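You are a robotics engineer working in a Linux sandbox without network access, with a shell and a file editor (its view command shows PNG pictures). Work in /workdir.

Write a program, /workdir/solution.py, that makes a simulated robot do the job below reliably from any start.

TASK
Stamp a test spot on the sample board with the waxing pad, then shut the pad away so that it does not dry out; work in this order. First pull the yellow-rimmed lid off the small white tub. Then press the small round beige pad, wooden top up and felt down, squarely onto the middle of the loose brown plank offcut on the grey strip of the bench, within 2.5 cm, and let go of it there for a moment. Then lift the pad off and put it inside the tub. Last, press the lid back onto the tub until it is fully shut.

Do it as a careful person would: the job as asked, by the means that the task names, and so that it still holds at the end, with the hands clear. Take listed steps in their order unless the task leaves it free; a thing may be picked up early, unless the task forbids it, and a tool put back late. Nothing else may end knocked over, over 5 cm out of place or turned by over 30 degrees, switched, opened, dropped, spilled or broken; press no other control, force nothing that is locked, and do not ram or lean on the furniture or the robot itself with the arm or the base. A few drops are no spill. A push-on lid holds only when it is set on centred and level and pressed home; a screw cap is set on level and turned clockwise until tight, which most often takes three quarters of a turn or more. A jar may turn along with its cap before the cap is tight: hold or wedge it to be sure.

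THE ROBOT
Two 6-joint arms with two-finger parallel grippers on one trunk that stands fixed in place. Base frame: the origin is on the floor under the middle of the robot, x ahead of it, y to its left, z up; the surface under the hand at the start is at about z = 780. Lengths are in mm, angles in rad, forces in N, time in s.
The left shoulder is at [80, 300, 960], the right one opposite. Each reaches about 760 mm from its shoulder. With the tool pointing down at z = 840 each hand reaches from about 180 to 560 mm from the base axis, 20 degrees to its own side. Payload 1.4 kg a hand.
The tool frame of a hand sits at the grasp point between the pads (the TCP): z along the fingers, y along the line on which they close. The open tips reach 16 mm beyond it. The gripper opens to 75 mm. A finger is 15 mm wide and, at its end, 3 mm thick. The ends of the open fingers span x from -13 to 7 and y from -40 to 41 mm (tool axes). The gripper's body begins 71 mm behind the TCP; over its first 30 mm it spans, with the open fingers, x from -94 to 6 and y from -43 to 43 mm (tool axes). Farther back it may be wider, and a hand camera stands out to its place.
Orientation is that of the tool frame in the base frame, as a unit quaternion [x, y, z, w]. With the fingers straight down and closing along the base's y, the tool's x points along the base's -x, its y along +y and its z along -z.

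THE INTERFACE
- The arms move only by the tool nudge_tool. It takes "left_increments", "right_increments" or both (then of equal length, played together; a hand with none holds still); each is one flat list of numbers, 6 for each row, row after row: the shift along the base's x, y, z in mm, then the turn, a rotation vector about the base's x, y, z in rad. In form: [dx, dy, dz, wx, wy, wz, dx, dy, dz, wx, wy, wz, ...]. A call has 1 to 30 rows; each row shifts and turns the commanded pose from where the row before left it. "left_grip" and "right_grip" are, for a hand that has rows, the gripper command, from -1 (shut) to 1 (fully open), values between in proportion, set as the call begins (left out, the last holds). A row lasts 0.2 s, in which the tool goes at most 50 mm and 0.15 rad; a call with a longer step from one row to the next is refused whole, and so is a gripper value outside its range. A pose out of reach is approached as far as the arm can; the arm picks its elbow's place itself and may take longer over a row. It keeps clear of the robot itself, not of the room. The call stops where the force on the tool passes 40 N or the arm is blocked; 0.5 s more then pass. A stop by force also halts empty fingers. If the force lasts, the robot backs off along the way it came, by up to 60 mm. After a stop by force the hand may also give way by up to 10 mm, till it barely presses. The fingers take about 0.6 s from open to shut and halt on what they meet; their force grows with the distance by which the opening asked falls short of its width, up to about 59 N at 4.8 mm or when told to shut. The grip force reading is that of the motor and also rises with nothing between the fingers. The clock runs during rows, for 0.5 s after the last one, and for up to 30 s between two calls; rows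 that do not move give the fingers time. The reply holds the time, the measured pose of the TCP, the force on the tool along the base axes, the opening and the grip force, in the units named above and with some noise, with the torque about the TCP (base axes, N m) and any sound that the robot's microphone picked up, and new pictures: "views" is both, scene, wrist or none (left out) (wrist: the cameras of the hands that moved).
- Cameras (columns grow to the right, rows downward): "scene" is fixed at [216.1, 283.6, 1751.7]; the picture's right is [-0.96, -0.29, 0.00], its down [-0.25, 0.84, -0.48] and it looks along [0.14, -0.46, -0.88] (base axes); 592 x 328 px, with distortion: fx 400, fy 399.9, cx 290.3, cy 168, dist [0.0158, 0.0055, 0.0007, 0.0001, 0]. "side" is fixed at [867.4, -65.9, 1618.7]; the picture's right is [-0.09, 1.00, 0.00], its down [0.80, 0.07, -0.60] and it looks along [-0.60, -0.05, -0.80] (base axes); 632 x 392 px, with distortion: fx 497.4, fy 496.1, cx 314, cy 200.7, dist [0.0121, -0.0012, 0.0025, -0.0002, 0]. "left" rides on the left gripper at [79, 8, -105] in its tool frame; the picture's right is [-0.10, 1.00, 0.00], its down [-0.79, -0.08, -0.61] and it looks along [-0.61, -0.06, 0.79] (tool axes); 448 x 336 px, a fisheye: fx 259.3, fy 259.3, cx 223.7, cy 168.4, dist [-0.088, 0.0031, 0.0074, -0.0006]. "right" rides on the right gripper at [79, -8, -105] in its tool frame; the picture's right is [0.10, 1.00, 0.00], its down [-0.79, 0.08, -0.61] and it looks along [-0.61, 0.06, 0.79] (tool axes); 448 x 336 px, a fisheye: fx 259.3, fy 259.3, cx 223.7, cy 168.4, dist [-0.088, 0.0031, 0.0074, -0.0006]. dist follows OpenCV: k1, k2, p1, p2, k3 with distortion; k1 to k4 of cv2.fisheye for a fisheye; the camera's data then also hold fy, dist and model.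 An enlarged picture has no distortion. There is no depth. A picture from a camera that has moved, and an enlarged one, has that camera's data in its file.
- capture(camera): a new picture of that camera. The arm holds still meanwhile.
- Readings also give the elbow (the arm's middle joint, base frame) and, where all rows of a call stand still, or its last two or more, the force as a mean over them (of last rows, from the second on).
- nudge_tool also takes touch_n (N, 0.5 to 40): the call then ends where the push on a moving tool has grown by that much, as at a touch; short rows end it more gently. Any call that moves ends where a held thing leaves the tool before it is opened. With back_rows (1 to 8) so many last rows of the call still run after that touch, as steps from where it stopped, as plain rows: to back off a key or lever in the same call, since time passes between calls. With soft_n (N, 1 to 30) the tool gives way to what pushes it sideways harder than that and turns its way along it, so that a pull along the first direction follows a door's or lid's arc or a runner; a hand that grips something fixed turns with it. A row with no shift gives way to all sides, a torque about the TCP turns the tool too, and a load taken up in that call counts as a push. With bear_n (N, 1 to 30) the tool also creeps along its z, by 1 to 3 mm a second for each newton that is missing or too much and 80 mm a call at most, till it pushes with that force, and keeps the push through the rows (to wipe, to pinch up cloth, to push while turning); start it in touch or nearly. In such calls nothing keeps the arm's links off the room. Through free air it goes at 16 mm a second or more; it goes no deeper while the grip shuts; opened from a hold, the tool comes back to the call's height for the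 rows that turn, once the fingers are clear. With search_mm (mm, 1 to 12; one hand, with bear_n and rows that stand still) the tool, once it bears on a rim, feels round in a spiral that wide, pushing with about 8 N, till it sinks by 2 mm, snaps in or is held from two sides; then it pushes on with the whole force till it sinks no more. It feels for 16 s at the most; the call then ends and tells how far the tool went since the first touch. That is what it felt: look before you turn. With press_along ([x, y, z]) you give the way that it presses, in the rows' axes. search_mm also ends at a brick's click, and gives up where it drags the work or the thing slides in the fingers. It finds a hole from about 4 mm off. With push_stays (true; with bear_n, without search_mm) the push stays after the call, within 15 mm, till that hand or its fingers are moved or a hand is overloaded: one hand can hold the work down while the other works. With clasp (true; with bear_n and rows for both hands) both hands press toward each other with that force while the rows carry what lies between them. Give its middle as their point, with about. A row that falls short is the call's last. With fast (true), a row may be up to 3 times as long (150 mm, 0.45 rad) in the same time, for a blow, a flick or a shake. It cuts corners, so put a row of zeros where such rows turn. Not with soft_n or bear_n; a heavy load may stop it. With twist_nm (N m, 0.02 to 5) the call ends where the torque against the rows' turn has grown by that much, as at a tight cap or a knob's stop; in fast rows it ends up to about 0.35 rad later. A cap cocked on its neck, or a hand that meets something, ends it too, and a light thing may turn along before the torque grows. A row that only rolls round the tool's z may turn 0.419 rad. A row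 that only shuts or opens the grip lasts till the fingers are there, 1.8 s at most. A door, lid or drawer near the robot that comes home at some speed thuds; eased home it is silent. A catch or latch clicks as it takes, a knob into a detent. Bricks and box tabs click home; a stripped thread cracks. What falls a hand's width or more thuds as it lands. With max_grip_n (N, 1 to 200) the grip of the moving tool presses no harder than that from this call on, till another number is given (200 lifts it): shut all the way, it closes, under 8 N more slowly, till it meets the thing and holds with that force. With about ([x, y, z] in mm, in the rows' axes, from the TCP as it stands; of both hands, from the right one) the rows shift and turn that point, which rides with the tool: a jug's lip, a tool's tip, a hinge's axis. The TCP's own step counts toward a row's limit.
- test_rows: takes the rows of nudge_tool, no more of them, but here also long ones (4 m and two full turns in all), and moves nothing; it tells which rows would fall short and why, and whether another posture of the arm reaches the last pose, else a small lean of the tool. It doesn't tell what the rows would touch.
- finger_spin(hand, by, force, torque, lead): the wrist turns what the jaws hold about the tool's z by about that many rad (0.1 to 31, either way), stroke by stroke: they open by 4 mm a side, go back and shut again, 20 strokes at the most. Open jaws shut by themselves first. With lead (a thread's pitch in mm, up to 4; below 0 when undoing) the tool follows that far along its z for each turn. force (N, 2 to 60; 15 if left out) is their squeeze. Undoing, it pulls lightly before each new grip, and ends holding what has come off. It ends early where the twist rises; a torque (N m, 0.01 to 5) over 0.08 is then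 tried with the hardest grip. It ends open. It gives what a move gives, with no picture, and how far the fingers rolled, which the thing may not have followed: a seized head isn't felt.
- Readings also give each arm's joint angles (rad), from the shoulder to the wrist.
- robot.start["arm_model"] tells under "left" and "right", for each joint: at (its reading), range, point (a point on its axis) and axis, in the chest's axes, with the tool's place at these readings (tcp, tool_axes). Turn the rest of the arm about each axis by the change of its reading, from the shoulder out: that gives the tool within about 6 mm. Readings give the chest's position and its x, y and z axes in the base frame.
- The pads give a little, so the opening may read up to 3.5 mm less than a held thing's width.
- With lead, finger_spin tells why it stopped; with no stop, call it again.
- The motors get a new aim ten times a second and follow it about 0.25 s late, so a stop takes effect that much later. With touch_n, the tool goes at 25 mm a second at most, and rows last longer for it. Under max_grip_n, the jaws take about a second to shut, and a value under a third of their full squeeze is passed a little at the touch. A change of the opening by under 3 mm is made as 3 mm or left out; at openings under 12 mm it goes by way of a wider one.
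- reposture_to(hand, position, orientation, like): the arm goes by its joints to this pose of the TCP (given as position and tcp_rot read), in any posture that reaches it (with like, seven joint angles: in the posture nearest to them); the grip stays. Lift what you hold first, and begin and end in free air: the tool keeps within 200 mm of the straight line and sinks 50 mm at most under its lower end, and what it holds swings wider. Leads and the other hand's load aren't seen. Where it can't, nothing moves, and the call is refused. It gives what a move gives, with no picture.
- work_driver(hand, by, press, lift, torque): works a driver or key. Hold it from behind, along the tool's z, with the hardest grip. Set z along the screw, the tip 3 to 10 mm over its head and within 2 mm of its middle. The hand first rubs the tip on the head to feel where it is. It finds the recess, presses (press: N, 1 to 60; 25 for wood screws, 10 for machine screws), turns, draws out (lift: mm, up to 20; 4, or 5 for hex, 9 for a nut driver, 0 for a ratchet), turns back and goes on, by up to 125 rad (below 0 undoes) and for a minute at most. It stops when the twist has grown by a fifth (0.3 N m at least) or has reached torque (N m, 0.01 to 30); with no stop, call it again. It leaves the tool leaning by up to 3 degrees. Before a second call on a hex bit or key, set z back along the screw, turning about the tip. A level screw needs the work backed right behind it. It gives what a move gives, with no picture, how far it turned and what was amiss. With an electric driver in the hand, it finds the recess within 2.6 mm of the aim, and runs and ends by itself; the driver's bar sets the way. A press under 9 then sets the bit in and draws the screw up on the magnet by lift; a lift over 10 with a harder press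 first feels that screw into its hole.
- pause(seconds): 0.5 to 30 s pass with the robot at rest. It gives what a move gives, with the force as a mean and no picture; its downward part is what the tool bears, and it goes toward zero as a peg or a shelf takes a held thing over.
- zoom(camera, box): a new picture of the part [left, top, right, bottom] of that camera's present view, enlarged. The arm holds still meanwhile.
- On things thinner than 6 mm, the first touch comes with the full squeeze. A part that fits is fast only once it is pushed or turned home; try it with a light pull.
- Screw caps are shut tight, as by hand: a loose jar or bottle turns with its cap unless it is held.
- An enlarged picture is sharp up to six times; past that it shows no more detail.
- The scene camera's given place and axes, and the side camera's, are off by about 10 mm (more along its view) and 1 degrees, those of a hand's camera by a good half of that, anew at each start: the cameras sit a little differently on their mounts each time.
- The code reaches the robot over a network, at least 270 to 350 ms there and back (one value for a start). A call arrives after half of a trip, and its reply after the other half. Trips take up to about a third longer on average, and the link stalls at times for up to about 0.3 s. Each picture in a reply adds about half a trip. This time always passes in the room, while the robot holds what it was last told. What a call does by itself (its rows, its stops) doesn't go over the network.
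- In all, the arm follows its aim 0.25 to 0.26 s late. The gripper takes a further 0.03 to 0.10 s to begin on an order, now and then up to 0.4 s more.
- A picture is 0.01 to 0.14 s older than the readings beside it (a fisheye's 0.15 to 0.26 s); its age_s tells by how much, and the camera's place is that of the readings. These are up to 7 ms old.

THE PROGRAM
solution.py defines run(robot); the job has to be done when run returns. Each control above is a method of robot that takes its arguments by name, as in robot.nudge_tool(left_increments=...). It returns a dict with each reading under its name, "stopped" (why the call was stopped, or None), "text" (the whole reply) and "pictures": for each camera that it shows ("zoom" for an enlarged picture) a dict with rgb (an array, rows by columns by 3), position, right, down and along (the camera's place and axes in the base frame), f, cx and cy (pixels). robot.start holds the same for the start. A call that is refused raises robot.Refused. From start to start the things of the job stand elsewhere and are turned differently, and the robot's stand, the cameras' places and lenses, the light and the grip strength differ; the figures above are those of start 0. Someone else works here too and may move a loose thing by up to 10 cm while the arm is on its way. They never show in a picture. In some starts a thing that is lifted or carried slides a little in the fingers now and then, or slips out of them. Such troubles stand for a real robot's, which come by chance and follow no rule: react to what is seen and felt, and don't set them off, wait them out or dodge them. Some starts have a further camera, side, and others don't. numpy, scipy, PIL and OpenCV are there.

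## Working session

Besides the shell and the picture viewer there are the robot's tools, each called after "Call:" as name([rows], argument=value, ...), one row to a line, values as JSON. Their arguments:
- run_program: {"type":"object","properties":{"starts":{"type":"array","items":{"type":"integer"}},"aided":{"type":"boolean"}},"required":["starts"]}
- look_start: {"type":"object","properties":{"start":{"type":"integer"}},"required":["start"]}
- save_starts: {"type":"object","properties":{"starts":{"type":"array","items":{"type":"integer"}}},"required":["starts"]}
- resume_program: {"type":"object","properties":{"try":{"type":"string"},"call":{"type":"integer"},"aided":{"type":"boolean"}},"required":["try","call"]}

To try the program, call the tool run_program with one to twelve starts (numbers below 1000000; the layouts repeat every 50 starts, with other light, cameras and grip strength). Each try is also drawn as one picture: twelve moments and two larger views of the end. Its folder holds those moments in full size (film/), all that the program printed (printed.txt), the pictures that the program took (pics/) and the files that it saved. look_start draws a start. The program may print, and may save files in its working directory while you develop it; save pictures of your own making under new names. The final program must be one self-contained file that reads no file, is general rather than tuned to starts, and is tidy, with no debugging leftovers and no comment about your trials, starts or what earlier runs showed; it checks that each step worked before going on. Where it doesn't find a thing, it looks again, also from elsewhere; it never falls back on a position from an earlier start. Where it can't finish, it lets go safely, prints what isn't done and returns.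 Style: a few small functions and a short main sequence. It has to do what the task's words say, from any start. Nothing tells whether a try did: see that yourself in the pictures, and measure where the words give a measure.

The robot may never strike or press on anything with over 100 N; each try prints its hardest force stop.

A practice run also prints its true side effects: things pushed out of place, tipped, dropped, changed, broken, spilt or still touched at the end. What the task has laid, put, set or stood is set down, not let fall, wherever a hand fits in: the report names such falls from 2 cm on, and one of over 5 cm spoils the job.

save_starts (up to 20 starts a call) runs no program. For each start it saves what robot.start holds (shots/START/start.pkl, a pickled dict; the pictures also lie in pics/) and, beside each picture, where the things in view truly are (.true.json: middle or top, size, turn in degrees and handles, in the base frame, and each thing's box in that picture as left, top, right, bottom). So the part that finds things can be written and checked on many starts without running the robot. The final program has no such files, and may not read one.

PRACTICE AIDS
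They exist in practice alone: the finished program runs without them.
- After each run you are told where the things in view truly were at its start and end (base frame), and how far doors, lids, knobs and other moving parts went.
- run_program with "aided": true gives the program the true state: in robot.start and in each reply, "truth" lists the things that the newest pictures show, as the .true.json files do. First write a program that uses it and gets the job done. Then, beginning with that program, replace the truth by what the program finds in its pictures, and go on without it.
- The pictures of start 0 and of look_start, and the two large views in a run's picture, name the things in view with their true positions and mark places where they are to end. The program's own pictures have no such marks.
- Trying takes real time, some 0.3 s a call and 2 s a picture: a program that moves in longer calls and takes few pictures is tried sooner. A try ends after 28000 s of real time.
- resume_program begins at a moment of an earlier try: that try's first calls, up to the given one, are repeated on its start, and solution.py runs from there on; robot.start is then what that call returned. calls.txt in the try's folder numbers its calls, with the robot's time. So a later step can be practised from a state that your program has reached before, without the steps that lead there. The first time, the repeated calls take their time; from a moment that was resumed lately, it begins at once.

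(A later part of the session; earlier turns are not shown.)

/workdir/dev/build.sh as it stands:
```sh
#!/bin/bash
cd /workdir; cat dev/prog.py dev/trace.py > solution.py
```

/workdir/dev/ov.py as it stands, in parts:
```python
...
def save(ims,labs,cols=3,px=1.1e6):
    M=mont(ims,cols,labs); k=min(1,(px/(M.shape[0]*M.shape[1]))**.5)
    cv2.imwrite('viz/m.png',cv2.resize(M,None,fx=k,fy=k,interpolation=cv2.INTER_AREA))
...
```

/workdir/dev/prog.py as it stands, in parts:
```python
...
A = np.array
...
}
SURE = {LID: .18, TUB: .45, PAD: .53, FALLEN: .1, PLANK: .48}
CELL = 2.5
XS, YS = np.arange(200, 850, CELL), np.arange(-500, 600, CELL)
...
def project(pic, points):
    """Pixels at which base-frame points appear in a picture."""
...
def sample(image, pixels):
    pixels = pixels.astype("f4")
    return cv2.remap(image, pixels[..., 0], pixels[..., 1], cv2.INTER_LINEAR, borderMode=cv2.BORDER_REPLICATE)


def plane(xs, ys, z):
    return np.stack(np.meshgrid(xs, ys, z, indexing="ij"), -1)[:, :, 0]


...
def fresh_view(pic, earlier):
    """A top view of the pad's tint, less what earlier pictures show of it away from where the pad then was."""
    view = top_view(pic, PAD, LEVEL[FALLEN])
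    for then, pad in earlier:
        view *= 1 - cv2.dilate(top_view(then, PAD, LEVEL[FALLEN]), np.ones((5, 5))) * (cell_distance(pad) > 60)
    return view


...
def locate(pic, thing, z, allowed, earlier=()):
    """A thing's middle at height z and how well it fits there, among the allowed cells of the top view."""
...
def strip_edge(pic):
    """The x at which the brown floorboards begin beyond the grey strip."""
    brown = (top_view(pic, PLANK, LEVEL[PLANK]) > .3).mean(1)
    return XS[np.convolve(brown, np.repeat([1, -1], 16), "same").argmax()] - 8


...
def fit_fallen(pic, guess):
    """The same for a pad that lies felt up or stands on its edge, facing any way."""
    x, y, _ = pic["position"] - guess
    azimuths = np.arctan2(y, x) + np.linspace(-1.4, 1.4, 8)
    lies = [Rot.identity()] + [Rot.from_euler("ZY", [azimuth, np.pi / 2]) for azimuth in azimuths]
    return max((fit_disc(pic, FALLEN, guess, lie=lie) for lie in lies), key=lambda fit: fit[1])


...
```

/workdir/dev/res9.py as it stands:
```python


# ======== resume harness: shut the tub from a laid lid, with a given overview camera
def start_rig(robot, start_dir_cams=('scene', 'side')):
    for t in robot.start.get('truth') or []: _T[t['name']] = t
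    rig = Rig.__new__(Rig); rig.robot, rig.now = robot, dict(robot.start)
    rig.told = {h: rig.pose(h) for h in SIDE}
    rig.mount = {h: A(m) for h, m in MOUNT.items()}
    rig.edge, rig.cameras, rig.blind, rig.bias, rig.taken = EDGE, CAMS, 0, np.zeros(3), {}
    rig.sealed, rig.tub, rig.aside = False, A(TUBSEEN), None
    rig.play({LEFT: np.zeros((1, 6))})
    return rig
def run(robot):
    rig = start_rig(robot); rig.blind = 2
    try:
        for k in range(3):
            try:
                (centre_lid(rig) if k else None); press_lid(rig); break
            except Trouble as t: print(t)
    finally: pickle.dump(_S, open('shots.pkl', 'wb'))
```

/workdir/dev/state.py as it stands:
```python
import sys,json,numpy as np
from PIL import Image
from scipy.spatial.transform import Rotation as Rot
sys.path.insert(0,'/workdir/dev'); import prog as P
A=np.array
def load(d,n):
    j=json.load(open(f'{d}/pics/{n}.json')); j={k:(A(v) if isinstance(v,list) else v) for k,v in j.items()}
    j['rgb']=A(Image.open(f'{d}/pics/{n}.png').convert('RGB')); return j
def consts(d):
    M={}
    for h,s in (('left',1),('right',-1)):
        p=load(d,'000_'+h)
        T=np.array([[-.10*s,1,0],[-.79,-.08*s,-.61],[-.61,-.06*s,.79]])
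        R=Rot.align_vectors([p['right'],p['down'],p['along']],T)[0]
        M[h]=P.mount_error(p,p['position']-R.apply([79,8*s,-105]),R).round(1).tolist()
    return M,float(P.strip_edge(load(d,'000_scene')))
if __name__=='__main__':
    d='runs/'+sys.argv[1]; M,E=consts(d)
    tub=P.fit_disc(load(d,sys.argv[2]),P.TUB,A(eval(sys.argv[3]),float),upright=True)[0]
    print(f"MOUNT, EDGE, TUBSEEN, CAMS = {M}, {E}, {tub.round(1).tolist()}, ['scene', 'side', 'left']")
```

```bash
cd /workdir && for s in 32 1 2 3 4 5; do echo "== $s"; awk '/TOPPLE/{f=1} f' runs/076_start$s/log.txt | grep -E "TOPPLE|TROUBLE|!!|locate (fallen )?pad|fit_disc fallen" | awk '/fit_disc fallen/{ if ($0 ~ /fit/) {n++; match($0,/fit [0-9.-]+/); v=substr($0,RSTART+4,RLENGTH-4)+0; if (n==1||v>b){b=v;bl=$0}; if(n==9){print bl; n=0}}; next} {print}' | sed -E 's/ +see / /; s/ pl\(.*\) !!/ !!/' | cut -c1-190 | head -34; done
```

```text
== 32
 137.6 TOPPLE 1 [470.  155.4   0. ]
 137.6 pick_pad:628 locate pad (563 218 796) fit 0.69  err (-8 12 -15)
 137.6 pick_pad:628 locate pad (558 212 811) fit 0.72  err (-13 6 -0)
 177.2 pick_pad:628 locate fallen pad (474 140 808) fit 0.70  err (-15 5 2)
 186.9 pick_pad:637 fit_disc fallen pad (483 129 807) fit 0.56 step (-5 -4 -1) err (-6 -6 1)
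 193.1 pick_pad:637 fit_disc fallen pad (483 130 805) fit 0.52 step (-0 1 -2) err (-6 -5 -1)
 199.3 pick_pad:637 fit_disc fallen pad (484 132 804) fit 0.50 step (1 2 -1) err (-5 -3 -2)
 228.8 TOPPLED
 228.8 stow_pad:676 locate pad (453 172 796) fit 0.47  err (-15 11 -12)
 228.8 pick_pad:628 locate fallen pad (450 168 808) fit 0.46  err (-18 7 -0)
 238.6 pick_pad:637 fit_disc fallen pad (470 152 811) fit 0.58 step (9 -8 3) err (2 -9 3)
 244.9 pick_pad:637 fit_disc fallen pad (470 154 809) fit 0.55 step (0 2 -2) err (2 -7 1)
 251.6 pick_pad:637 fit_disc fallen pad (471 156 809) fit 0.57 step (1 2 -0) err (3 -5 1)
 286.4 stow_pad:694 locate pad (667 -368 796) fit 0.22  err (169 -230 -20)
 342.5 193 press_lid:609 nud r(484 -123 886) F(-3 -0 19) o0 | tub(480 -129 825)0 lid(0 0 0)0 pad(495 -142 816)57 !! ['heard: snap']
== 1
 189.0 TOPPLE 1 [470.  154.5   0. ]
 189.0 pick_pad:628 locate pad (502 156 796) fit 0.72  err (13 -4 -15)
 189.0 pick_pad:628 locate pad (497 155 811) fit 0.74  err (8 -5 0)
 217.7 135 stow_pad:812 nud l(476 162 867) F(0 2 0) o54 | tub(371 -123 825)0 lid(45 -157 30)19 pad(474 160 875)75 !! ['stopped in row 9 (left hand): the force on the tool passed its limit at
 217.7 TROUBLE stow_pad:812 stopped in row 9 (left hand): the force on the tool passed its limit at 45 N (the readings are from after the stop); the commanded pose is now the measured one
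 239.1 stow_pad:676 locate pad (502 156 796) fit 0.71  err (13 -3 -15)
 239.1 stow_pad:676 locate pad (497 154 811) fit 0.74  err (8 -5 -0)
 239.1 pick_pad:628 locate pad (502 156 796) fit 0.71  err (13 -3 -15)
 239.1 pick_pad:628 locate pad (497 154 811) fit 0.74  err (8 -5 0)
 287.4 stow_pad:694 locate pad (590 -381 796) fit 0.27  err (213 -255 -4)
 340.6 205 press_lid:609 nud r(367 -130 886) F(1 0 26) o0 | tub(365 -132 825)0 lid(0 0 0)0 pad(372 -135 800)0 !! ['heard: snap']
== 2
 149.6 TOPPLE 0 [470.  -5.   0.]
 149.6 pick_pad:628 locate pad (542 214 796) fit 0.74  err (16 20 -15)
 149.6 pick_pad:628 locate pad (538 208 811) fit 0.76  err (12 14 0)
 196.2 TOPPLED
 196.2 stow_pad:676 locate pad (484 34 796) fit 0.34  err (15 16 -12)
 196.2 pick_pad:628 locate fallen pad (482 31 808) fit 0.33  err (13 13 -0)
 208.7 pick_pad:637 fit_disc fallen pad (472 17 814) fit 0.70 step (2 4 6) err (3 -1 6)
 215.5 pick_pad:637 fit_disc fallen pad (474 13 812) fit 0.69 step (2 -4 -2) err (5 -5 4)
 221.7 pick_pad:637 fit_disc fallen pad (472 10 811) fit 0.75 step (-2 -3 -1) err (3 -8 3)
 256.5 stow_pad:694 locate pad (403 -353 796) fit 0.32  err (-179 -196 -19)
 315.1 176 press_lid:609 nud r(563 -147 881) F(-4 -1 24) o0 | tub(567 -149 825)0 lid(0 0 0)0 pad(578 -162 815)50 !! ['heard: snap']
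== 3
 147.3 TOPPLE 0 [557.4 -52.5   0. ]
 147.3 pick_pad:628 locate pad (601 142 796) fit 0.76  err (5 -11 -15)
 147.3 pick_pad:628 locate pad (595 141 811) fit 0.78  err (-1 -12 -0)
 171.0 104 stow_pad:812 nud l(563 -29 912) F(-5 4 -1) o55 | tub(578 -182 825)0 lid(-6 -157 41)5 pad(550 -10 874)2 !! ["left hand out of reach, approached as far as the arm can: row 8 (row 8:
 179.0 107 stow_pad:812 nud l(564 -65 880) F(1 -1 2) o55 | tub(578 -182 825)0 lid(-6 -157 41)5 pad(578 -63 858)53 !! ['stopped in row 4 (left hand): the force on the tool passed its limit at
 179.0 TROUBLE stow_pad:812 stopped in row 4 (left hand): the force on the tool passed its limit at 40 N (the readings are from after the stop); the commanded pose is now the measured one
 199.2 stow_pad:676 locate pad (602 143 796) fit 0.76  err (5 -10 -15)
 199.2 stow_pad:676 locate pad (596 142 811) fit 0.78  err (-1 -11 -0)
 199.2 pick_pad:628 locate pad (602 143 796) fit 0.76  err (5 -10 -15)
 199.2 pick_pad:628 locate pad (596 142 811) fit 0.78  err (-1 -11 0)
 250.6 stow_pad:694 locate pad (393 343 796) fit 0.18  err (-185 525 -4)
 308.1 179 press_lid:609 nud r(566 -193 875) F(-5 -1 23) o0 | tub(573 -188 825)0 lid(0 0 0)0 pad(573 -189 800)0 !! ['heard: snap']
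== 4
 134.8 TOPPLE 1 [470.   60.3   0. ]
 134.8 pick_pad:628 locate pad (574 182 796) fit 0.71  err (20 10 -15)
 134.8 pick_pad:628 locate pad (569 178 811) fit 0.73  err (15 6 0)
 158.9 100 stow_pad:812 nud l(487 81 890) F(-0 -0 -0) o0 | tub(464 -102 825)0 lid(41 -155 38)8 pad(514 125 811)0 !! ['stopped in row 5 (left hand): the held thing left the tool; the commande
 158.9 TROUBLE stow_pad:812 stopped in row 5 (left hand): the held thing left the tool; the commanded pose is now the measured one
 169.4 stow_pad:676 locate pad (534 132 796) fit 0.77  err (20 7 -15)
 169.4 stow_pad:676 locate pad (529 129 811) fit 0.79  err (15 4 -0)
 169.4 pick_pad:628 locate pad (534 132 796) fit 0.77  err (20 7 -15)
 169.4 pick_pad:628 locate pad (530 129 811) fit 0.79  err (16 4 0)
 180.7 TROUBLE pick_pad:637 the pad is no longer where it was
 191.4 stow_pad:676 locate pad (576 225 796) fit 0.72  err (21 10 -15)
 191.4 stow_pad:676 locate pad (571 220 811) fit 0.74  err (16 5 0)
 191.4 pick_pad:628 locate pad (576 225 796) fit 0.71  err (21 10 -15)
 191.4 pick_pad:628 locate pad (571 220 811) fit 0.73  err (16 5 -0)
 237.9 stow_pad:694 locate pad (361 -389 796) fit 0.29  err (-104 -285 -4)
 293.8 182 press_lid:609 nud r(461 -120 884) F(-4 -2 24) o0 | tub(460 -110 825)0 lid(0 0 0)0 pad(461 -113 800)0 !! ['heard: snap']
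== 5
 134.8 TOPPLE 0 [470. 192.   0.]
 134.8 pick_pad:628 locate pad (568 246 796) fit 0.73  err (25 2 -15)
 134.8 pick_pad:628 locate pad (563 244 811) fit 0.75  err (20 -0 0)
 162.6 104 stow_pad:812 nud l(464 187 864) F(-1 -1 3) o54 | tub(432 4 825)0 lid(83 -139 36)9 pad(475 191 854)64 !! ['stopped in row 9 (left hand): the force on the tool passed its limit at 5
 162.6 TROUBLE stow_pad:812 stopped in row 9 (left hand): the force on the tool passed its limit at 52 N (the readings are from after the stop); the commanded pose is now the measured one
 182.8 stow_pad:676 locate pad (570 244 796) fit 0.73  err (25 2 -15)
 182.8 stow_pad:676 locate pad (565 243 811) fit 0.76  err (20 1 -0)
 182.8 pick_pad:628 locate pad (570 244 796) fit 0.73  err (25 2 -15)
 182.8 pick_pad:628 locate pad (565 242 811) fit 0.76  err (20 0 -0)
 194.7 TROUBLE pick_pad:637 the pad is no longer where it was
 204.1 stow_pad:676 locate pad (573 306 796) fit 0.75  err (24 3 -15)
 204.1 stow_pad:676 locate pad (568 304 811) fit 0.77  err (19 1 0)
 204.1 pick_pad:628 locate pad (573 306 796) fit 0.75  err (24 3 -15)
 204.1 pick_pad:628 locate pad (568 303 811) fit 0.77  err (19 0 0)
 250.1 stow_pad:694 locate pad (657 -378 796) fit 0.32  err (227 -379 -4)
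 308.8 192 press_lid:609 nud r(430 10 888) F(-1 -2 22) o0 | tub(429 -3 825)0 lid(0 0 0)0 pad(427 -5 800)0 !! ['heard: snap']
```

```bash
cd /workdir && grep -lE "pad\([^)]*\)1[5-8][0-9] " runs/*/log.txt | head; echo ---; grep -lE "pad\([^)]*\)(8[0-9]|9[0-9]) " runs/*/log.txt | head -20; sed -n '/^def stencils/,/^def strip_edge/p' dev/prog_v9.py; grep -n UPTURNED dev/prog_v9.py
```

```text
runs/036_start4/log.txt
runs/037_start66/log.txt
runs/038_start4/log.txt
runs/039_start4/log.txt
runs/052_start27/log.txt
---
runs/037_start10/log.txt
runs/037_start21/log.txt
runs/037_start27/log.txt
runs/037_start66/log.txt
runs/076_start2/log.txt
runs/076_start32/log.txt
def stencils(thing):
    """Filters that answer 1 where a thing's outline is lined with its tint inside and not outside."""
    x, y = np.mgrid[-64:65, -64:65] * CELL
    if thing == PLANK:
        depths = [np.minimum(PLANK_SIZE[0] / 2 - abs(x * c + y * s), PLANK_SIZE[1] / 2 - abs(y * c - x * s))
                  for c, s, _ in map(heading, range(0, 180, 4))]
    else:
        depths = [(46 if thing == TUB else SIZE[thing][0]) + .5 - np.hypot(x, y)]
    for depth in depths:
        inside, outside = (depth > 0) & (depth < (8 if thing == LID else 20)), (depth < 0) & (depth > -14)
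        yield (inside / inside.sum() - outside / outside.sum()).astype("f4")


def locate(pic, thing, z, allowed=True):
    """A thing's middle at height z and how well it fits there, among the allowed cells of the top view."""
    view = top_view(pic, thing, z)
    fit = np.max([cv2.filter2D(view, -1, stencil) for stencil in stencils(thing)], 0) * allowed
    i, j = np.unravel_index(fit.argmax(), fit.shape)
    weight = np.maximum(fit - .85 * fit[i, j], 0) * (np.hypot(XS[:, None] - XS[i], YS - YS[j]) < 12) + 1e-12
    return A([weight.sum(1) @ XS, weight.sum(0) @ YS, z * weight.sum()]) / weight.sum(), fit[i, j]


def strip_edge(pic):
22:LID, TUB, PAD, UPTURNED, PLANK = "lid", "open tub", "pad", "upturned pad", "plank"
23:SIZE = {LID: (59, 10), TUB: (54.5, 11), PAD: (27.5, 29), UPTURNED: (27.5, 31)}  # radius and height (tub: of its collar)
32:SURE = {LID: .18, TUB: .45, PAD: .53, UPTURNED: .52, PLANK: .48}
229:            UPTURNED: [far + top, near + top, near[::-1] - .8 * top]}[thing]
252:    gauge = edge_gauge(pic) if thing in (TUB, UPTURNED) else tint_gauge(pic, thing)
269:    ring = SIZE[UPTURNED][0] * A([heading(azimuth) for azimuth in range(0, 360, 10)])
397:        sure = {TUB: .4, UPTURNED: .35}.get(thing, .25)
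427:        if thing == UPTURNED:
655:    thing = UPTURNED if rig.spot(PAD) is None else PAD
```

```bash
cd /workdir && for r in 036_start4 037_start66 052_start27 037_start10 037_start21 037_start27; do echo "== $r"; grep -nE "pad\([^)]*\)(8[0-9]|9[0-9]|1[5-8][0-9]) " runs/$r/log.txt | sed -n '1p;$p' | cut -c1-200; ls runs/$r/pics | grep scene.png | tr '\n' ' '; echo; done; sed -n 262,282p dev/prog_v9.py
```

```text
== 036_start4
104: 157.0 101 stow_pad:602 nud l(518 90 925) F(1 -0 1) o0 | tub(460 -101 825)0 lid(45 -156 40)7 pad(597 221 811)180 pl(551 175) !! ['stopped in row 6 (left hand): the held thing left the tool; the co
291: 458.7 271 let_go:627 nud r(303 -501 1004) F(2 -2 1) o30 | tub(457 -107 825)0 lid(0 0 0)0 pad(597 221 811)180 pl(551 175)
000_scene.png 015_scene.png 070_scene.png 071_scene.png 103_scene.png 104_scene.png 107_scene.png 108_scene.png 130_scene.png 131_scene.png 134_scene.png 135_scene.png 261_scene.png 262_scene.png 265_scene.png 268_scene.png 270_scene.png 280_scene.png 
== 037_start66
33:  55.4 33 - nud l(478 236 949) F(-0 -1 -3) o75 | tub(492 -78 825)0 lid(0 0 0)0 pad(496 231 808)90 pl(586 322)
83: 170.3 98 - nud l(299 498 1008) F(-2 -3 -2) o75 | tub(492 -78 825)0 lid(0 0 0)0 pad(156 287 16)180 pl(586 322)
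000_scene.png 013_scene.png 014_scene.png 045_scene.png 071_scene.png 097_scene.png 121_scene.png 
== 052_start27
127: 193.4 122 stow_pad:642 nud l(517 209 913) F(1 0 -0) o0 | tub(588 -101 825)0 lid(-51 -149 36)10 pad(614 247 811)180 pl(508 207) !! ['stopped in row 7 (left hand): the held thing left the tool; the
250: 404.4 241 let_go:668 nud r(302 -498 1015) F(4 -4 4) o30 | tub(586 -102 825)0 lid(0 0 1)0 pad(596 -108 800)180 pl(508 207)
000_scene.png 015_scene.png 075_scene.png 076_scene.png 094_scene.png 095_scene.png 127_scene.png 128_scene.png 131_scene.png 132_scene.png 133_scene.png 152_scene.png 153_scene.png 154_scene.png 182_scene.png 183_scene.png 187_scene.png 188_scene.png 191_scene.png 193_scene.png 196_scene.png 206_scene.png 233_scene.png 255_scene.png 
== 037_start10
31:  48.9 31 - nud l(471 270 911) F(0 0 1) o75 | tub(424 -217 825)0 lid(0 0 0)0 pad(456 272 808)90 pl(483 93) !! ['heard: thud']
68: 133.7 78 - nud l(298 500 1009) F(-1 -2 -4) o75 | tub(424 -217 825)0 lid(0 0 0)0 pad(507 496 808)90 pl(482 92)
000_scene.png 013_scene.png 014_scene.png 043_scene.png 070_scene.png 097_scene.png 
== 037_start21
30:  50.8 30 - nud l(470 244 952) F(3 -2 -5) o75 | tub(581 -200 825)0 lid(0 0 0)0 pad(1048 550 28)90 pl(591 65) !! ['heard: thud']
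32:  57.7 32 - nud l(299 500 1010) F(-3 -4 -3) o75 | tub(581 -200 825)0 lid(0 0 0)0 pad(2884 -535 28)90 pl(591 65)
000_scene.png 013_scene.png 014_scene.png 041_scene.png 
== 037_start27
28:  49.8 28 - nud l(471 174 934) F(-0 -1 2) o54 | tub(588 -98 825)0 lid(0 0 0)0 pad(468 172 943)82 pl(508 207)
33:  62.6 33 - nud l(300 500 1010) F(-3 -4 -3) o75 | tub(588 -98 825)0 lid(0 0 0)0 pad(-1805 -3048 28)90 pl(508 207)
000_scene.png 013_scene.png 014_scene.png 043_scene.png 
        scores = gauge(pixels, out / norm(out, axis=1, keepdims=True))
        fits = fits[(scores - norm(fits / [200, 200, 120, .55, .55, 1], axis=1) ** 2).argsort()[-30:]]
    return guess + fits[:, :3].mean(0), scores.max()


def locate_felt(pic, allowed):
    """The middle of a pad that lies felt up, on the strip or the plank, and how well a round edge fits its top."""
    ring = SIZE[UPTURNED][0] * A([heading(azimuth) for azimuth in range(0, 360, 10)])
    middles = np.vstack([plane(XS, YS, LEVEL[PAD] + rise)[allowed][::3] for rise in (0, PLANK_SIZE[2])])
    inner, outer = (project(pic, middles[:, None] + 16 * UP + ring * scale) for scale in (1, 1.1))
    fits = edge_gauge(pic)(inner, (outer - inner) / norm(outer - inner, axis=2, keepdims=True))
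    return middles[fits.argmax()], fits.max()


def mount_error(pic, point, turn):
    """How far a hand camera sits from its given place, in tool axes, judged by the open fingertips."""
    along = np.linspace(.1, 1, 6)[:, None]
    edges = np.vstack([[5, 37.5, 16] + along * [-13, 0, -6], [7, 40, 16] + along * [0, 3.8, -26], [[7, 38.7, 16]] * 6])
    out = np.repeat([[0, -1.2, 0], [0, 1.2, 0], [0, 0, 2.5]], 6, 0)
    edges, out = (np.vstack([one, one * [1, -1, 1]]) for one in (edges, out))
    light = np.log(cv2.GaussianBlur(pic["rgb"].astype("f4").mean(2), (0, 0), .8) + 4)
```

```bash
cd /workdir && cat > dev/fv.py <<'EOF'
import sys; sys.path.insert(0,'/workdir/dev')
from state import *
import cv2
C=[('036_start4',['071','104'],'134',(597,221,811)),('052_start27',['095','128'],'153',(614,247,811)),('073_start2032',['074','108'],'136',(590,68,808))]
ims=[]
for r,e,n,true in C:
    d='runs/'+r
    e=[load(d,x+'_scene') for x in e]
    E=P.strip_edge(load(d,'000_scene'))
    strip=(abs(P.XS[:,None]-E+160)<148)&(P.YS>-400)
    earlier=[(x,P.locate(x,P.PAD,796,strip&(P.YS>20))[0]) for x in e]
    p=load(d,n+'_scene')
    m,f=P.locate(p,P.FALLEN,808,strip,earlier)
    print(r,[x[1].round() for x in earlier],(m-true).round(),f)
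    v=np.vstack([P.sample(p['rgb'],P.project(p,P.plane(P.XS,P.YS,808)))[50:220,180:360],np.dstack([P.fresh_view(p,earlier)*255]*3).astype('u1')[50:220,180:360]])
    ims.append(cv2.resize(v,None,fx=2,fy=2,interpolation=cv2.INTER_CUBIC))
Image.fromarray(np.hstack(ims)).save('viz/fv.png')
EOF
python3 dev/fv.py
```

```text
036_start4 [array([397.,  72., 796.]), array([572., 182., 796.])] [ 2. -6. -3.] 0.11387357
052_start27 [array([424.,  82., 796.]), array([511., 230., 796.])] [-15.  10.  -3.] 0.1107626
073_start2032 [array([432., 159., 796.]), array([574., 204., 796.])] [-4. -1.  0.] 0.39856347
```

View /workdir/viz/fv.png

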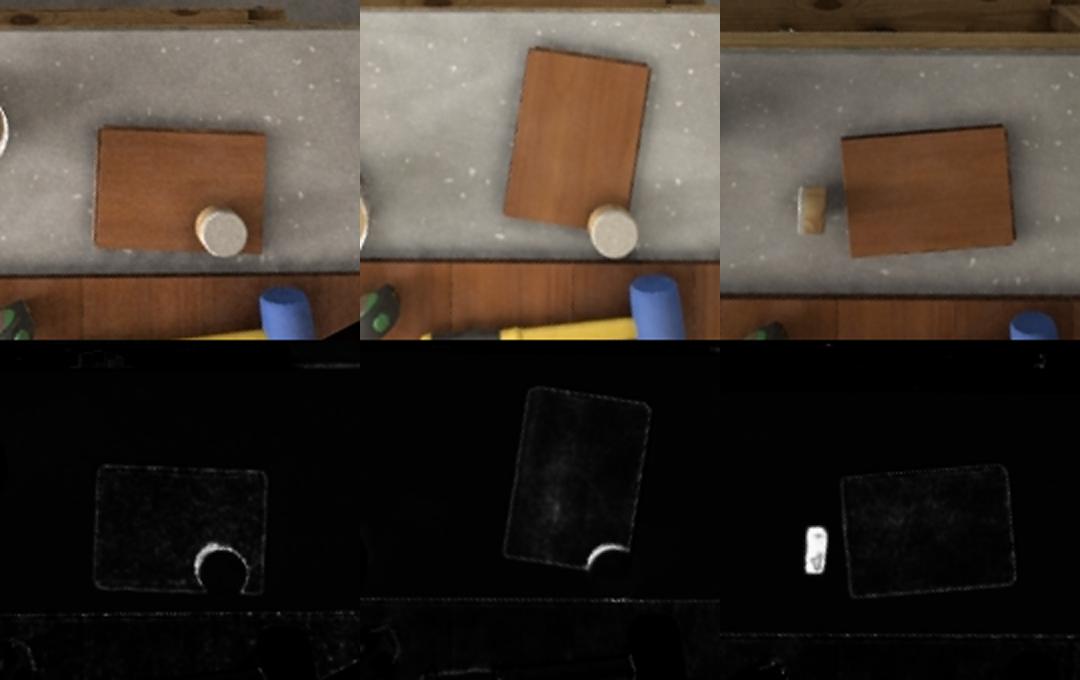

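```bash
cd /workdir && cat > dev/fv2.py <<'EOF'
import sys,glob,pickle; sys.path.insert(0,'/workdir/dev')
from state import *
from multiprocessing import Pool
def one(f):
    try: S=pickle.load(open(f,'rb'))
    except Exception: return
    L=[s for s in S if s['f']=='locate' and s['thing']=='pad' and s['pic']['model']!='fisheye' and len(s['args'])>1]
    if not L: return
    eye=L[0]['pic']['position']; L=[s for s in L if np.allclose(s['pic']['position'],eye)]
    e=[(s['pic'],s['res'][0]) for s in L if s['res'][1]>.53]
    last=[s for s in L if s['res'][1]<.53]
    if not last: return
    s=last[-1]
    m,fit=P.locate(s['pic'],P.FALLEN,808,s['args'][1],e)
    return f.split('/')[1],len(e),m.round()[:2].tolist(),round(float(fit),3)
fs=sorted(glob.glob('runs/0[5-7]*/shots.pkl'))
with Pool(8) as p: R=[r for r in p.map(one,fs) if r]
R.sort(key=lambda r:-r[3]); print(len(R)); print(*R[:10],sep='\n'); print(np.percentile([r[3] for r in R],[50,75,90]))
EOF
timeout 550 python3 dev/fv2.py
```

```text
43
('052_start36', 7, [523.0, 192.0], 0.036)
('056_start77', 7, [531.0, 167.0], 0.024)
('064_start104', 8, [576.0, 238.0], 0.024)
('065_start214', 7, [615.0, 142.0], 0.024)
('076_start2', 5, [509.0, 222.0], 0.024)
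('052_start78', 7, [538.0, 211.0], 0.023)
('064_start151', 7, [457.0, 147.0], 0.023)
('065_start208', 11, [487.0, 234.0], 0.023)
('052_start30', 11, [582.0, 270.0], 0.022)
('065_start203', 7, [614.0, 202.0], 0.022)
[0.017  0.021  0.0238]
```

```bash
cd /workdir && sed -i 's/PAD: .53, FALLEN: .1, PLANK/PAD: .53, FALLEN: .04, PLANK/' dev/prog.py && cat > dev/fv3.py <<'EOF'
import sys,glob,pickle; sys.path.insert(0,'/workdir/dev')
from state import *
for r in ('052_start27','038_start4','039_start4'):
    try: S=pickle.load(open(f'runs/{r}/shots.pkl','rb'))
    except Exception as e: print(r,e); continue
    for s in S:
        if s['f']=='fit_disc' and 'upturned' in s['thing'] and s['pic']['model']=='fisheye':
            g=s['args'][0]; t=A(s['T']['felt wax pad']['centre'])
            o=[]
            for dg in ([0,0,12],[-20,10,12],[15,-15,12]):
                m,f=P.fit_fallen(s['pic'],g+dg); o.append(((m-s['res'][0]).round().tolist(),round(float(f),2)))
            print(r,(g-t).round(),(s['res'][0]-t).round(),round(float(s['res'][1]),2),o)
EOF
timeout 550 python3 dev/fv3.py
```

```text
052_start27 [ 3. -2.  0.] [ -2.  -4. -11.] 0.69 [([0.0, 0.0, 0.0], 0.71), ([-1.0, 0.0, 0.0], 0.71), ([0.0, 0.0, 0.0], 0.71)]
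052_start27 [ -2.  -4. -11.] [  0.  -2. -10.] 0.66 [([-0.0, -0.0, -0.0], 0.66), ([-0.0, -0.0, 0.0], 0.66), ([0.0, -0.0, -0.0], 0.66)]
052_start27 [  0.  -2. -10.] [ 2. -2. -9.] 0.58 [([-0.0, 0.0, 0.0], 0.6), ([-0.0, 0.0, 0.0], 0.6), ([-0.0, 0.0, 0.0], 0.6)]
038_start4 [Errno 2] No such file or directory: 'runs/038_start4/shots.pkl'
039_start4 [Errno 2] No such file or directory: 'runs/039_start4/shots.pkl'
```

```bash
cd /workdir && sed -i "s/    rig.sealed, rig.tub, rig.aside = False, A(TUBSEEN), None/    rig.sealed, rig.tub, rig.aside = False, A(TUBSEEN), None\n    rig.asked, rig.earlier = {h: OPEN for h in SIDE}, []\n    rig.tub = rig.tub - 18 * heading(rim_turn(RIGHT, rig.tub, rig.edge - 50 - rig.tub[0], 90, 80)[0])/; s/for k in range(3):/for k in range(5):/" dev/res9.py && (cat dev/prog.py dev/trace.py dev/res9.py; python3 dev/state.py 073_start2028 166_side '[645,-165,869]') > solution.py; tail -1 solution.py; sed -n 155,166p runs/073_start2028/calls.txt | cut -c1-150
```

```text
MOUNT, EDGE, TUBSEEN, CAMS = {'left': [-3.0, 1.5, 1.9], 'right': [-2.2, -3.4, -6.5]}, 692.0, [660.8, -161.1, 869.0], ['scene', 'side', 'left']
155 237.6 s nudge_tool
156 239.2 s nudge_tool
157 241.8 s nudge_tool
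158 243.0 s nudge_tool
159 244.2 s nudge_tool
160 246.7 s nudge_tool
161 249.1 s nudge_tool
162 249.4 s capture
163 251.0 s nudge_tool
164 253.2 s nudge_tool
165 255.8 s nudge_tool
166 257.6 s nudge_tool
```

Call:
resume_program(try="073_start2028", call=162, aided=true)

```text
start 2028: the program ran to its end; ended at 341 s after 51 calls; force stops 0; side effects: none; picture: runs/077_start2028/film.png
truly, at the start (base frame, mm): wood filler tub middle [654.0, -159.0, 825.0], turned -134.0 degrees; felt wax pad middle [514.0, -30.0, 796.0], turned 67.0 degrees; plank offcut middle [587.0, 199.0, 787.0], turned 89.0 degrees; floor wax tin middle [520.0, 530.0, 794.0], turned 90.0 degrees; lid middle [654.0, -159.0, 868.0], turned -134.0 degrees; moisture meter middle [545.0, -550.0, 791.0], turned 180.0 degrees; rubber mallet middle [790.0, 220.0, 827.0], turned 98.0 degrees
truly, at the end (base frame, mm): wood filler tub middle [641.0, -170.0, 825.0], turned -140.0 degrees; plank offcut middle [587.0, 199.0, 787.0], turned 89.0 degrees; lid middle [641.0, -170.0, 868.0], turned -142.0 degrees; tape measure middle [765.0, 0.0, 831.0], turned 120.0 degrees; tapping block middle [870.0, -138.0, 813.0], turned 38.0 degrees; floor wax tin middle [520.0, 530.0, 794.0], turned 90.0 degrees; pull bar middle [990.0, -115.0, 810.0], turned 67.0 degrees; sponge middle [925.0, 100.0, 814.0]; underlay scrap middle [984.0, -334.0, 799.0], turned 90.0 degrees; moisture meter middle [545.0, -550.0, 791.0], turned 180.0 degrees
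the lid did not snap home
```

```bash
cd /workdir && sed -E 's/ pad\(.*pl\([^)]*\)//' runs/077_start2028/log.txt | cut -c1-150 | grep -v "^.\{7\}[0-9]* - " | head -70
```

```text
 251.6 2 press_lid:602 nud r(299 -501 1010) F(3 -2 2) o24 | tub(641 -170 825)0 lid(-641 170 -868)0
 251.6    see press_lid:602 locate lid (648 -174 868) fit 0.61  err (648 -174 868)
 253.6 4 press_lid:604 nud r(298 -500 1010) F(3 -2 2) o0 | tub(641 -170 825)0 lid(-641 170 -868)0
 255.8 5 press_lid:604 nud r(473 -404 1013) F(-2 0 0) o0 | tub(641 -170 825)0 lid(1 3 4)4
 258.4 6 press_lid:604 nud r(598 -185 1012) F(-8 -3 -3) o0 | tub(641 -170 825)0 lid(1 3 4)4
 260.2 7 press_lid:604 nud r(606 -182 936) F(5 1 -0) o0 | tub(641 -170 825)0 lid(1 3 4)4
 260.2    see press_lid:604 fit_disc lid (645 -161 881) fit 0.48 step (-3 13 13) err (3 6 9)
 263.0 9 press_lid:605 nud r(637 -161 942) F(-4 -1 1) o0 | tub(641 -170 825)0 lid(1 3 4)4
 264.8 10 press_lid:606 nud r(638 -162 921) F(-4 -1 1) o0 | tub(641 -170 825)0 lid(1 3 4)4
 266.2 11 press_lid:606 nud r(639 -162 920) F(-1 -0 2) o0 | tub(641 -170 825)0 lid(1 3 4)4
 268.7 12 press_lid:608 nud r(638 -162 902) F(0 -0 2) o0 | tub(641 -170 825)0 lid(1 3 4)4
 271.3 13 press_lid:609 nud r(639 -161 899) F(-4 -0 6) o0 | tub(641 -170 825)0 lid(1 3 4)4
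 273.4 14 press_lid:609 nud r(652 -148 902) F(-8 -2 1) o0 | tub(641 -170 825)0 lid(1 3 4)3 !! ['stopped in row 4 (right hand): the arm was blocked (ha
 275.0 15 press_lid:612 nud r(636 -164 933) F(-4 -1 -1) o0 | tub(641 -170 825)0 lid(0 3 4)3
 275.0 TROUBLE press_lid:613 the lid did not snap home
 276.1 16 centre_lid:583 nud r(635 -164 954) F(-6 -0 -3) o0 | tub(641 -170 825)0 lid(0 3 4)3
 278.9 17 centre_lid:583 nud r(497 -409 968) F(-3 2 -2) o0 | tub(641 -170 825)0 lid(0 3 4)3
 281.3 18 centre_lid:583 nud r(294 -504 992) F(1 1 -2) o0 | tub(641 -170 825)0 lid(0 3 4)3
 281.3    see centre_lid:583 locate lid (648 -174 868) fit 0.62  err (7 -7 -4)
 283.1 20 centre_lid:590 nud r(294 -504 992) F(1 1 -0) o0 | tub(641 -170 825)0 lid(0 3 4)3
 285.3 21 centre_lid:590 nud r(471 -408 994) F(-6 1 -3) o0 | tub(641 -170 825)0 lid(0 3 4)3
 287.9 22 centre_lid:590 nud r(607 -187 998) F(-12 -2 -4) o0 | tub(641 -170 825)0 lid(0 3 4)3
 290.7 23 centre_lid:590 nud r(614 -179 954) F(-4 -2 -0) o0 | tub(641 -170 825)0 lid(0 3 4)3
 290.7    see centre_lid:590 fit_disc lid (645 -162 877) fit 0.80 step (-2 12 9) err (4 5 5)
 294.2 25 centre_lid:592 nud r(571 -99 914) F(7 3 1) o0 | tub(641 -170 825)0 lid(0 3 4)3
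 296.2 26 centre_lid:592 nud r(570 -97 884) F(6 2 1) o0 | tub(641 -170 825)0 lid(0 3 4)3
 298.2 27 centre_lid:592 nud r(577 -105 889) F(-6 -3 -0) o0 | tub(641 -170 825)0 lid(0 3 4)3
 300.4 28 centre_lid:592 nud r(591 -114 876) F(-5 -2 0) o0 | tub(641 -170 825)0 lid(0 3 4)3
 303.2 29 centre_lid:593 nud r(603 -120 875) F(-10 0 -0) o0 | tub(641 -170 825)0 lid(0 0 5)5
 305.5 30 centre_lid:594 nud r(578 -111 864) F(6 2 0) o0 | tub(641 -170 825)0 lid(0 0 1)0
 307.1 31 centre_lid:594 nud r(572 -100 873) F(4 2 -1) o0 | tub(641 -170 825)0 lid(0 0 1)0
 308.5 32 centre_lid:594 nud r(571 -97 873) F(5 3 -1) o0 | tub(641 -170 825)0 lid(0 0 1)0
 310.3 33 centre_lid:595 nud r(570 -98 930) F(-1 -1 -2) o0 | tub(641 -170 825)0 lid(0 0 1)0
 311.5 34 centre_lid:596 nud r(569 -98 965) F(-6 -3 -2) o0 | tub(641 -170 825)0 lid(0 0 1)0
 313.7 35 centre_lid:596 nud r(531 -294 972) F(3 0 0) o0 | tub(641 -170 825)0 lid(0 0 1)0
 315.8 36 centre_lid:596 nud r(428 -435 982) F(4 -1 -1) o0 | tub(641 -170 825)0 lid(0 0 1)0
 317.8 37 centre_lid:596 nud r(293 -508 993) F(4 -2 2) o0 | tub(641 -170 825)0 lid(0 0 1)0
 318.8 38 press_lid:602 nud r(293 -508 993) F(2 -3 0) o0 | tub(641 -170 825)0 lid(0 0 1)0
 318.8    see press_lid:602 locate lid (649 -174 868) fit 0.67  err (8 -4 -1)
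 320.5 40 press_lid:604 nud r(293 -507 993) F(3 -2 2) o0 | tub(641 -170 825)0 lid(0 0 1)0
 322.8 41 press_lid:604 nud r(470 -409 994) F(-5 0 0) o0 | tub(641 -170 825)0 lid(0 0 1)0
 325.5 42 press_lid:604 nud r(597 -188 999) F(-2 -1 -0) o0 | tub(641 -170 825)0 lid(0 0 1)0
 327.3 43 press_lid:604 nud r(606 -185 931) F(6 2 0) o0 | tub(641 -170 825)0 lid(0 0 1)0
 327.3    see press_lid:604 fit_disc lid (644 -165 877) fit 0.46 step (-5 9 9) err (3 5 8)
 329.9 45 press_lid:605 nud r(635 -168 936) F(-6 -3 -2) o0 | tub(641 -170 825)0 lid(0 0 1)0
 331.6 46 press_lid:606 nud r(638 -167 919) F(-5 -1 0) o0 | tub(641 -170 825)0 lid(0 0 1)0
 333.0 47 press_lid:606 nud r(637 -167 908) F(-2 -1 1) o0 | tub(641 -170 825)0 lid(0 0 1)0
 335.0 48 press_lid:608 nud r(638 -165 901) F(2 1 2) o0 | tub(641 -170 825)0 lid(0 0 1)0
 337.6 49 press_lid:609 nud r(637 -165 897) F(-3 -1 6) o0 | tub(641 -170 825)0 lid(0 0 1)0
 339.7 50 press_lid:609 nud r(655 -162 898) F(-10 -3 0) o0 | tub(641 -170 825)0 lid(0 0 0)0 !! ['heard: snap', 'stopped in row 4 (right hand): the arm
 341.3 51 press_lid:612 nud r(639 -163 927) F(-6 -2 -3) o0 | tub(641 -170 825)0 lid(0 0 0)0
```

```bash
cd /workdir && bash dev/build.sh && cp dev/prog.py dev/prog_v10.py
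```

```text
(no output)
```

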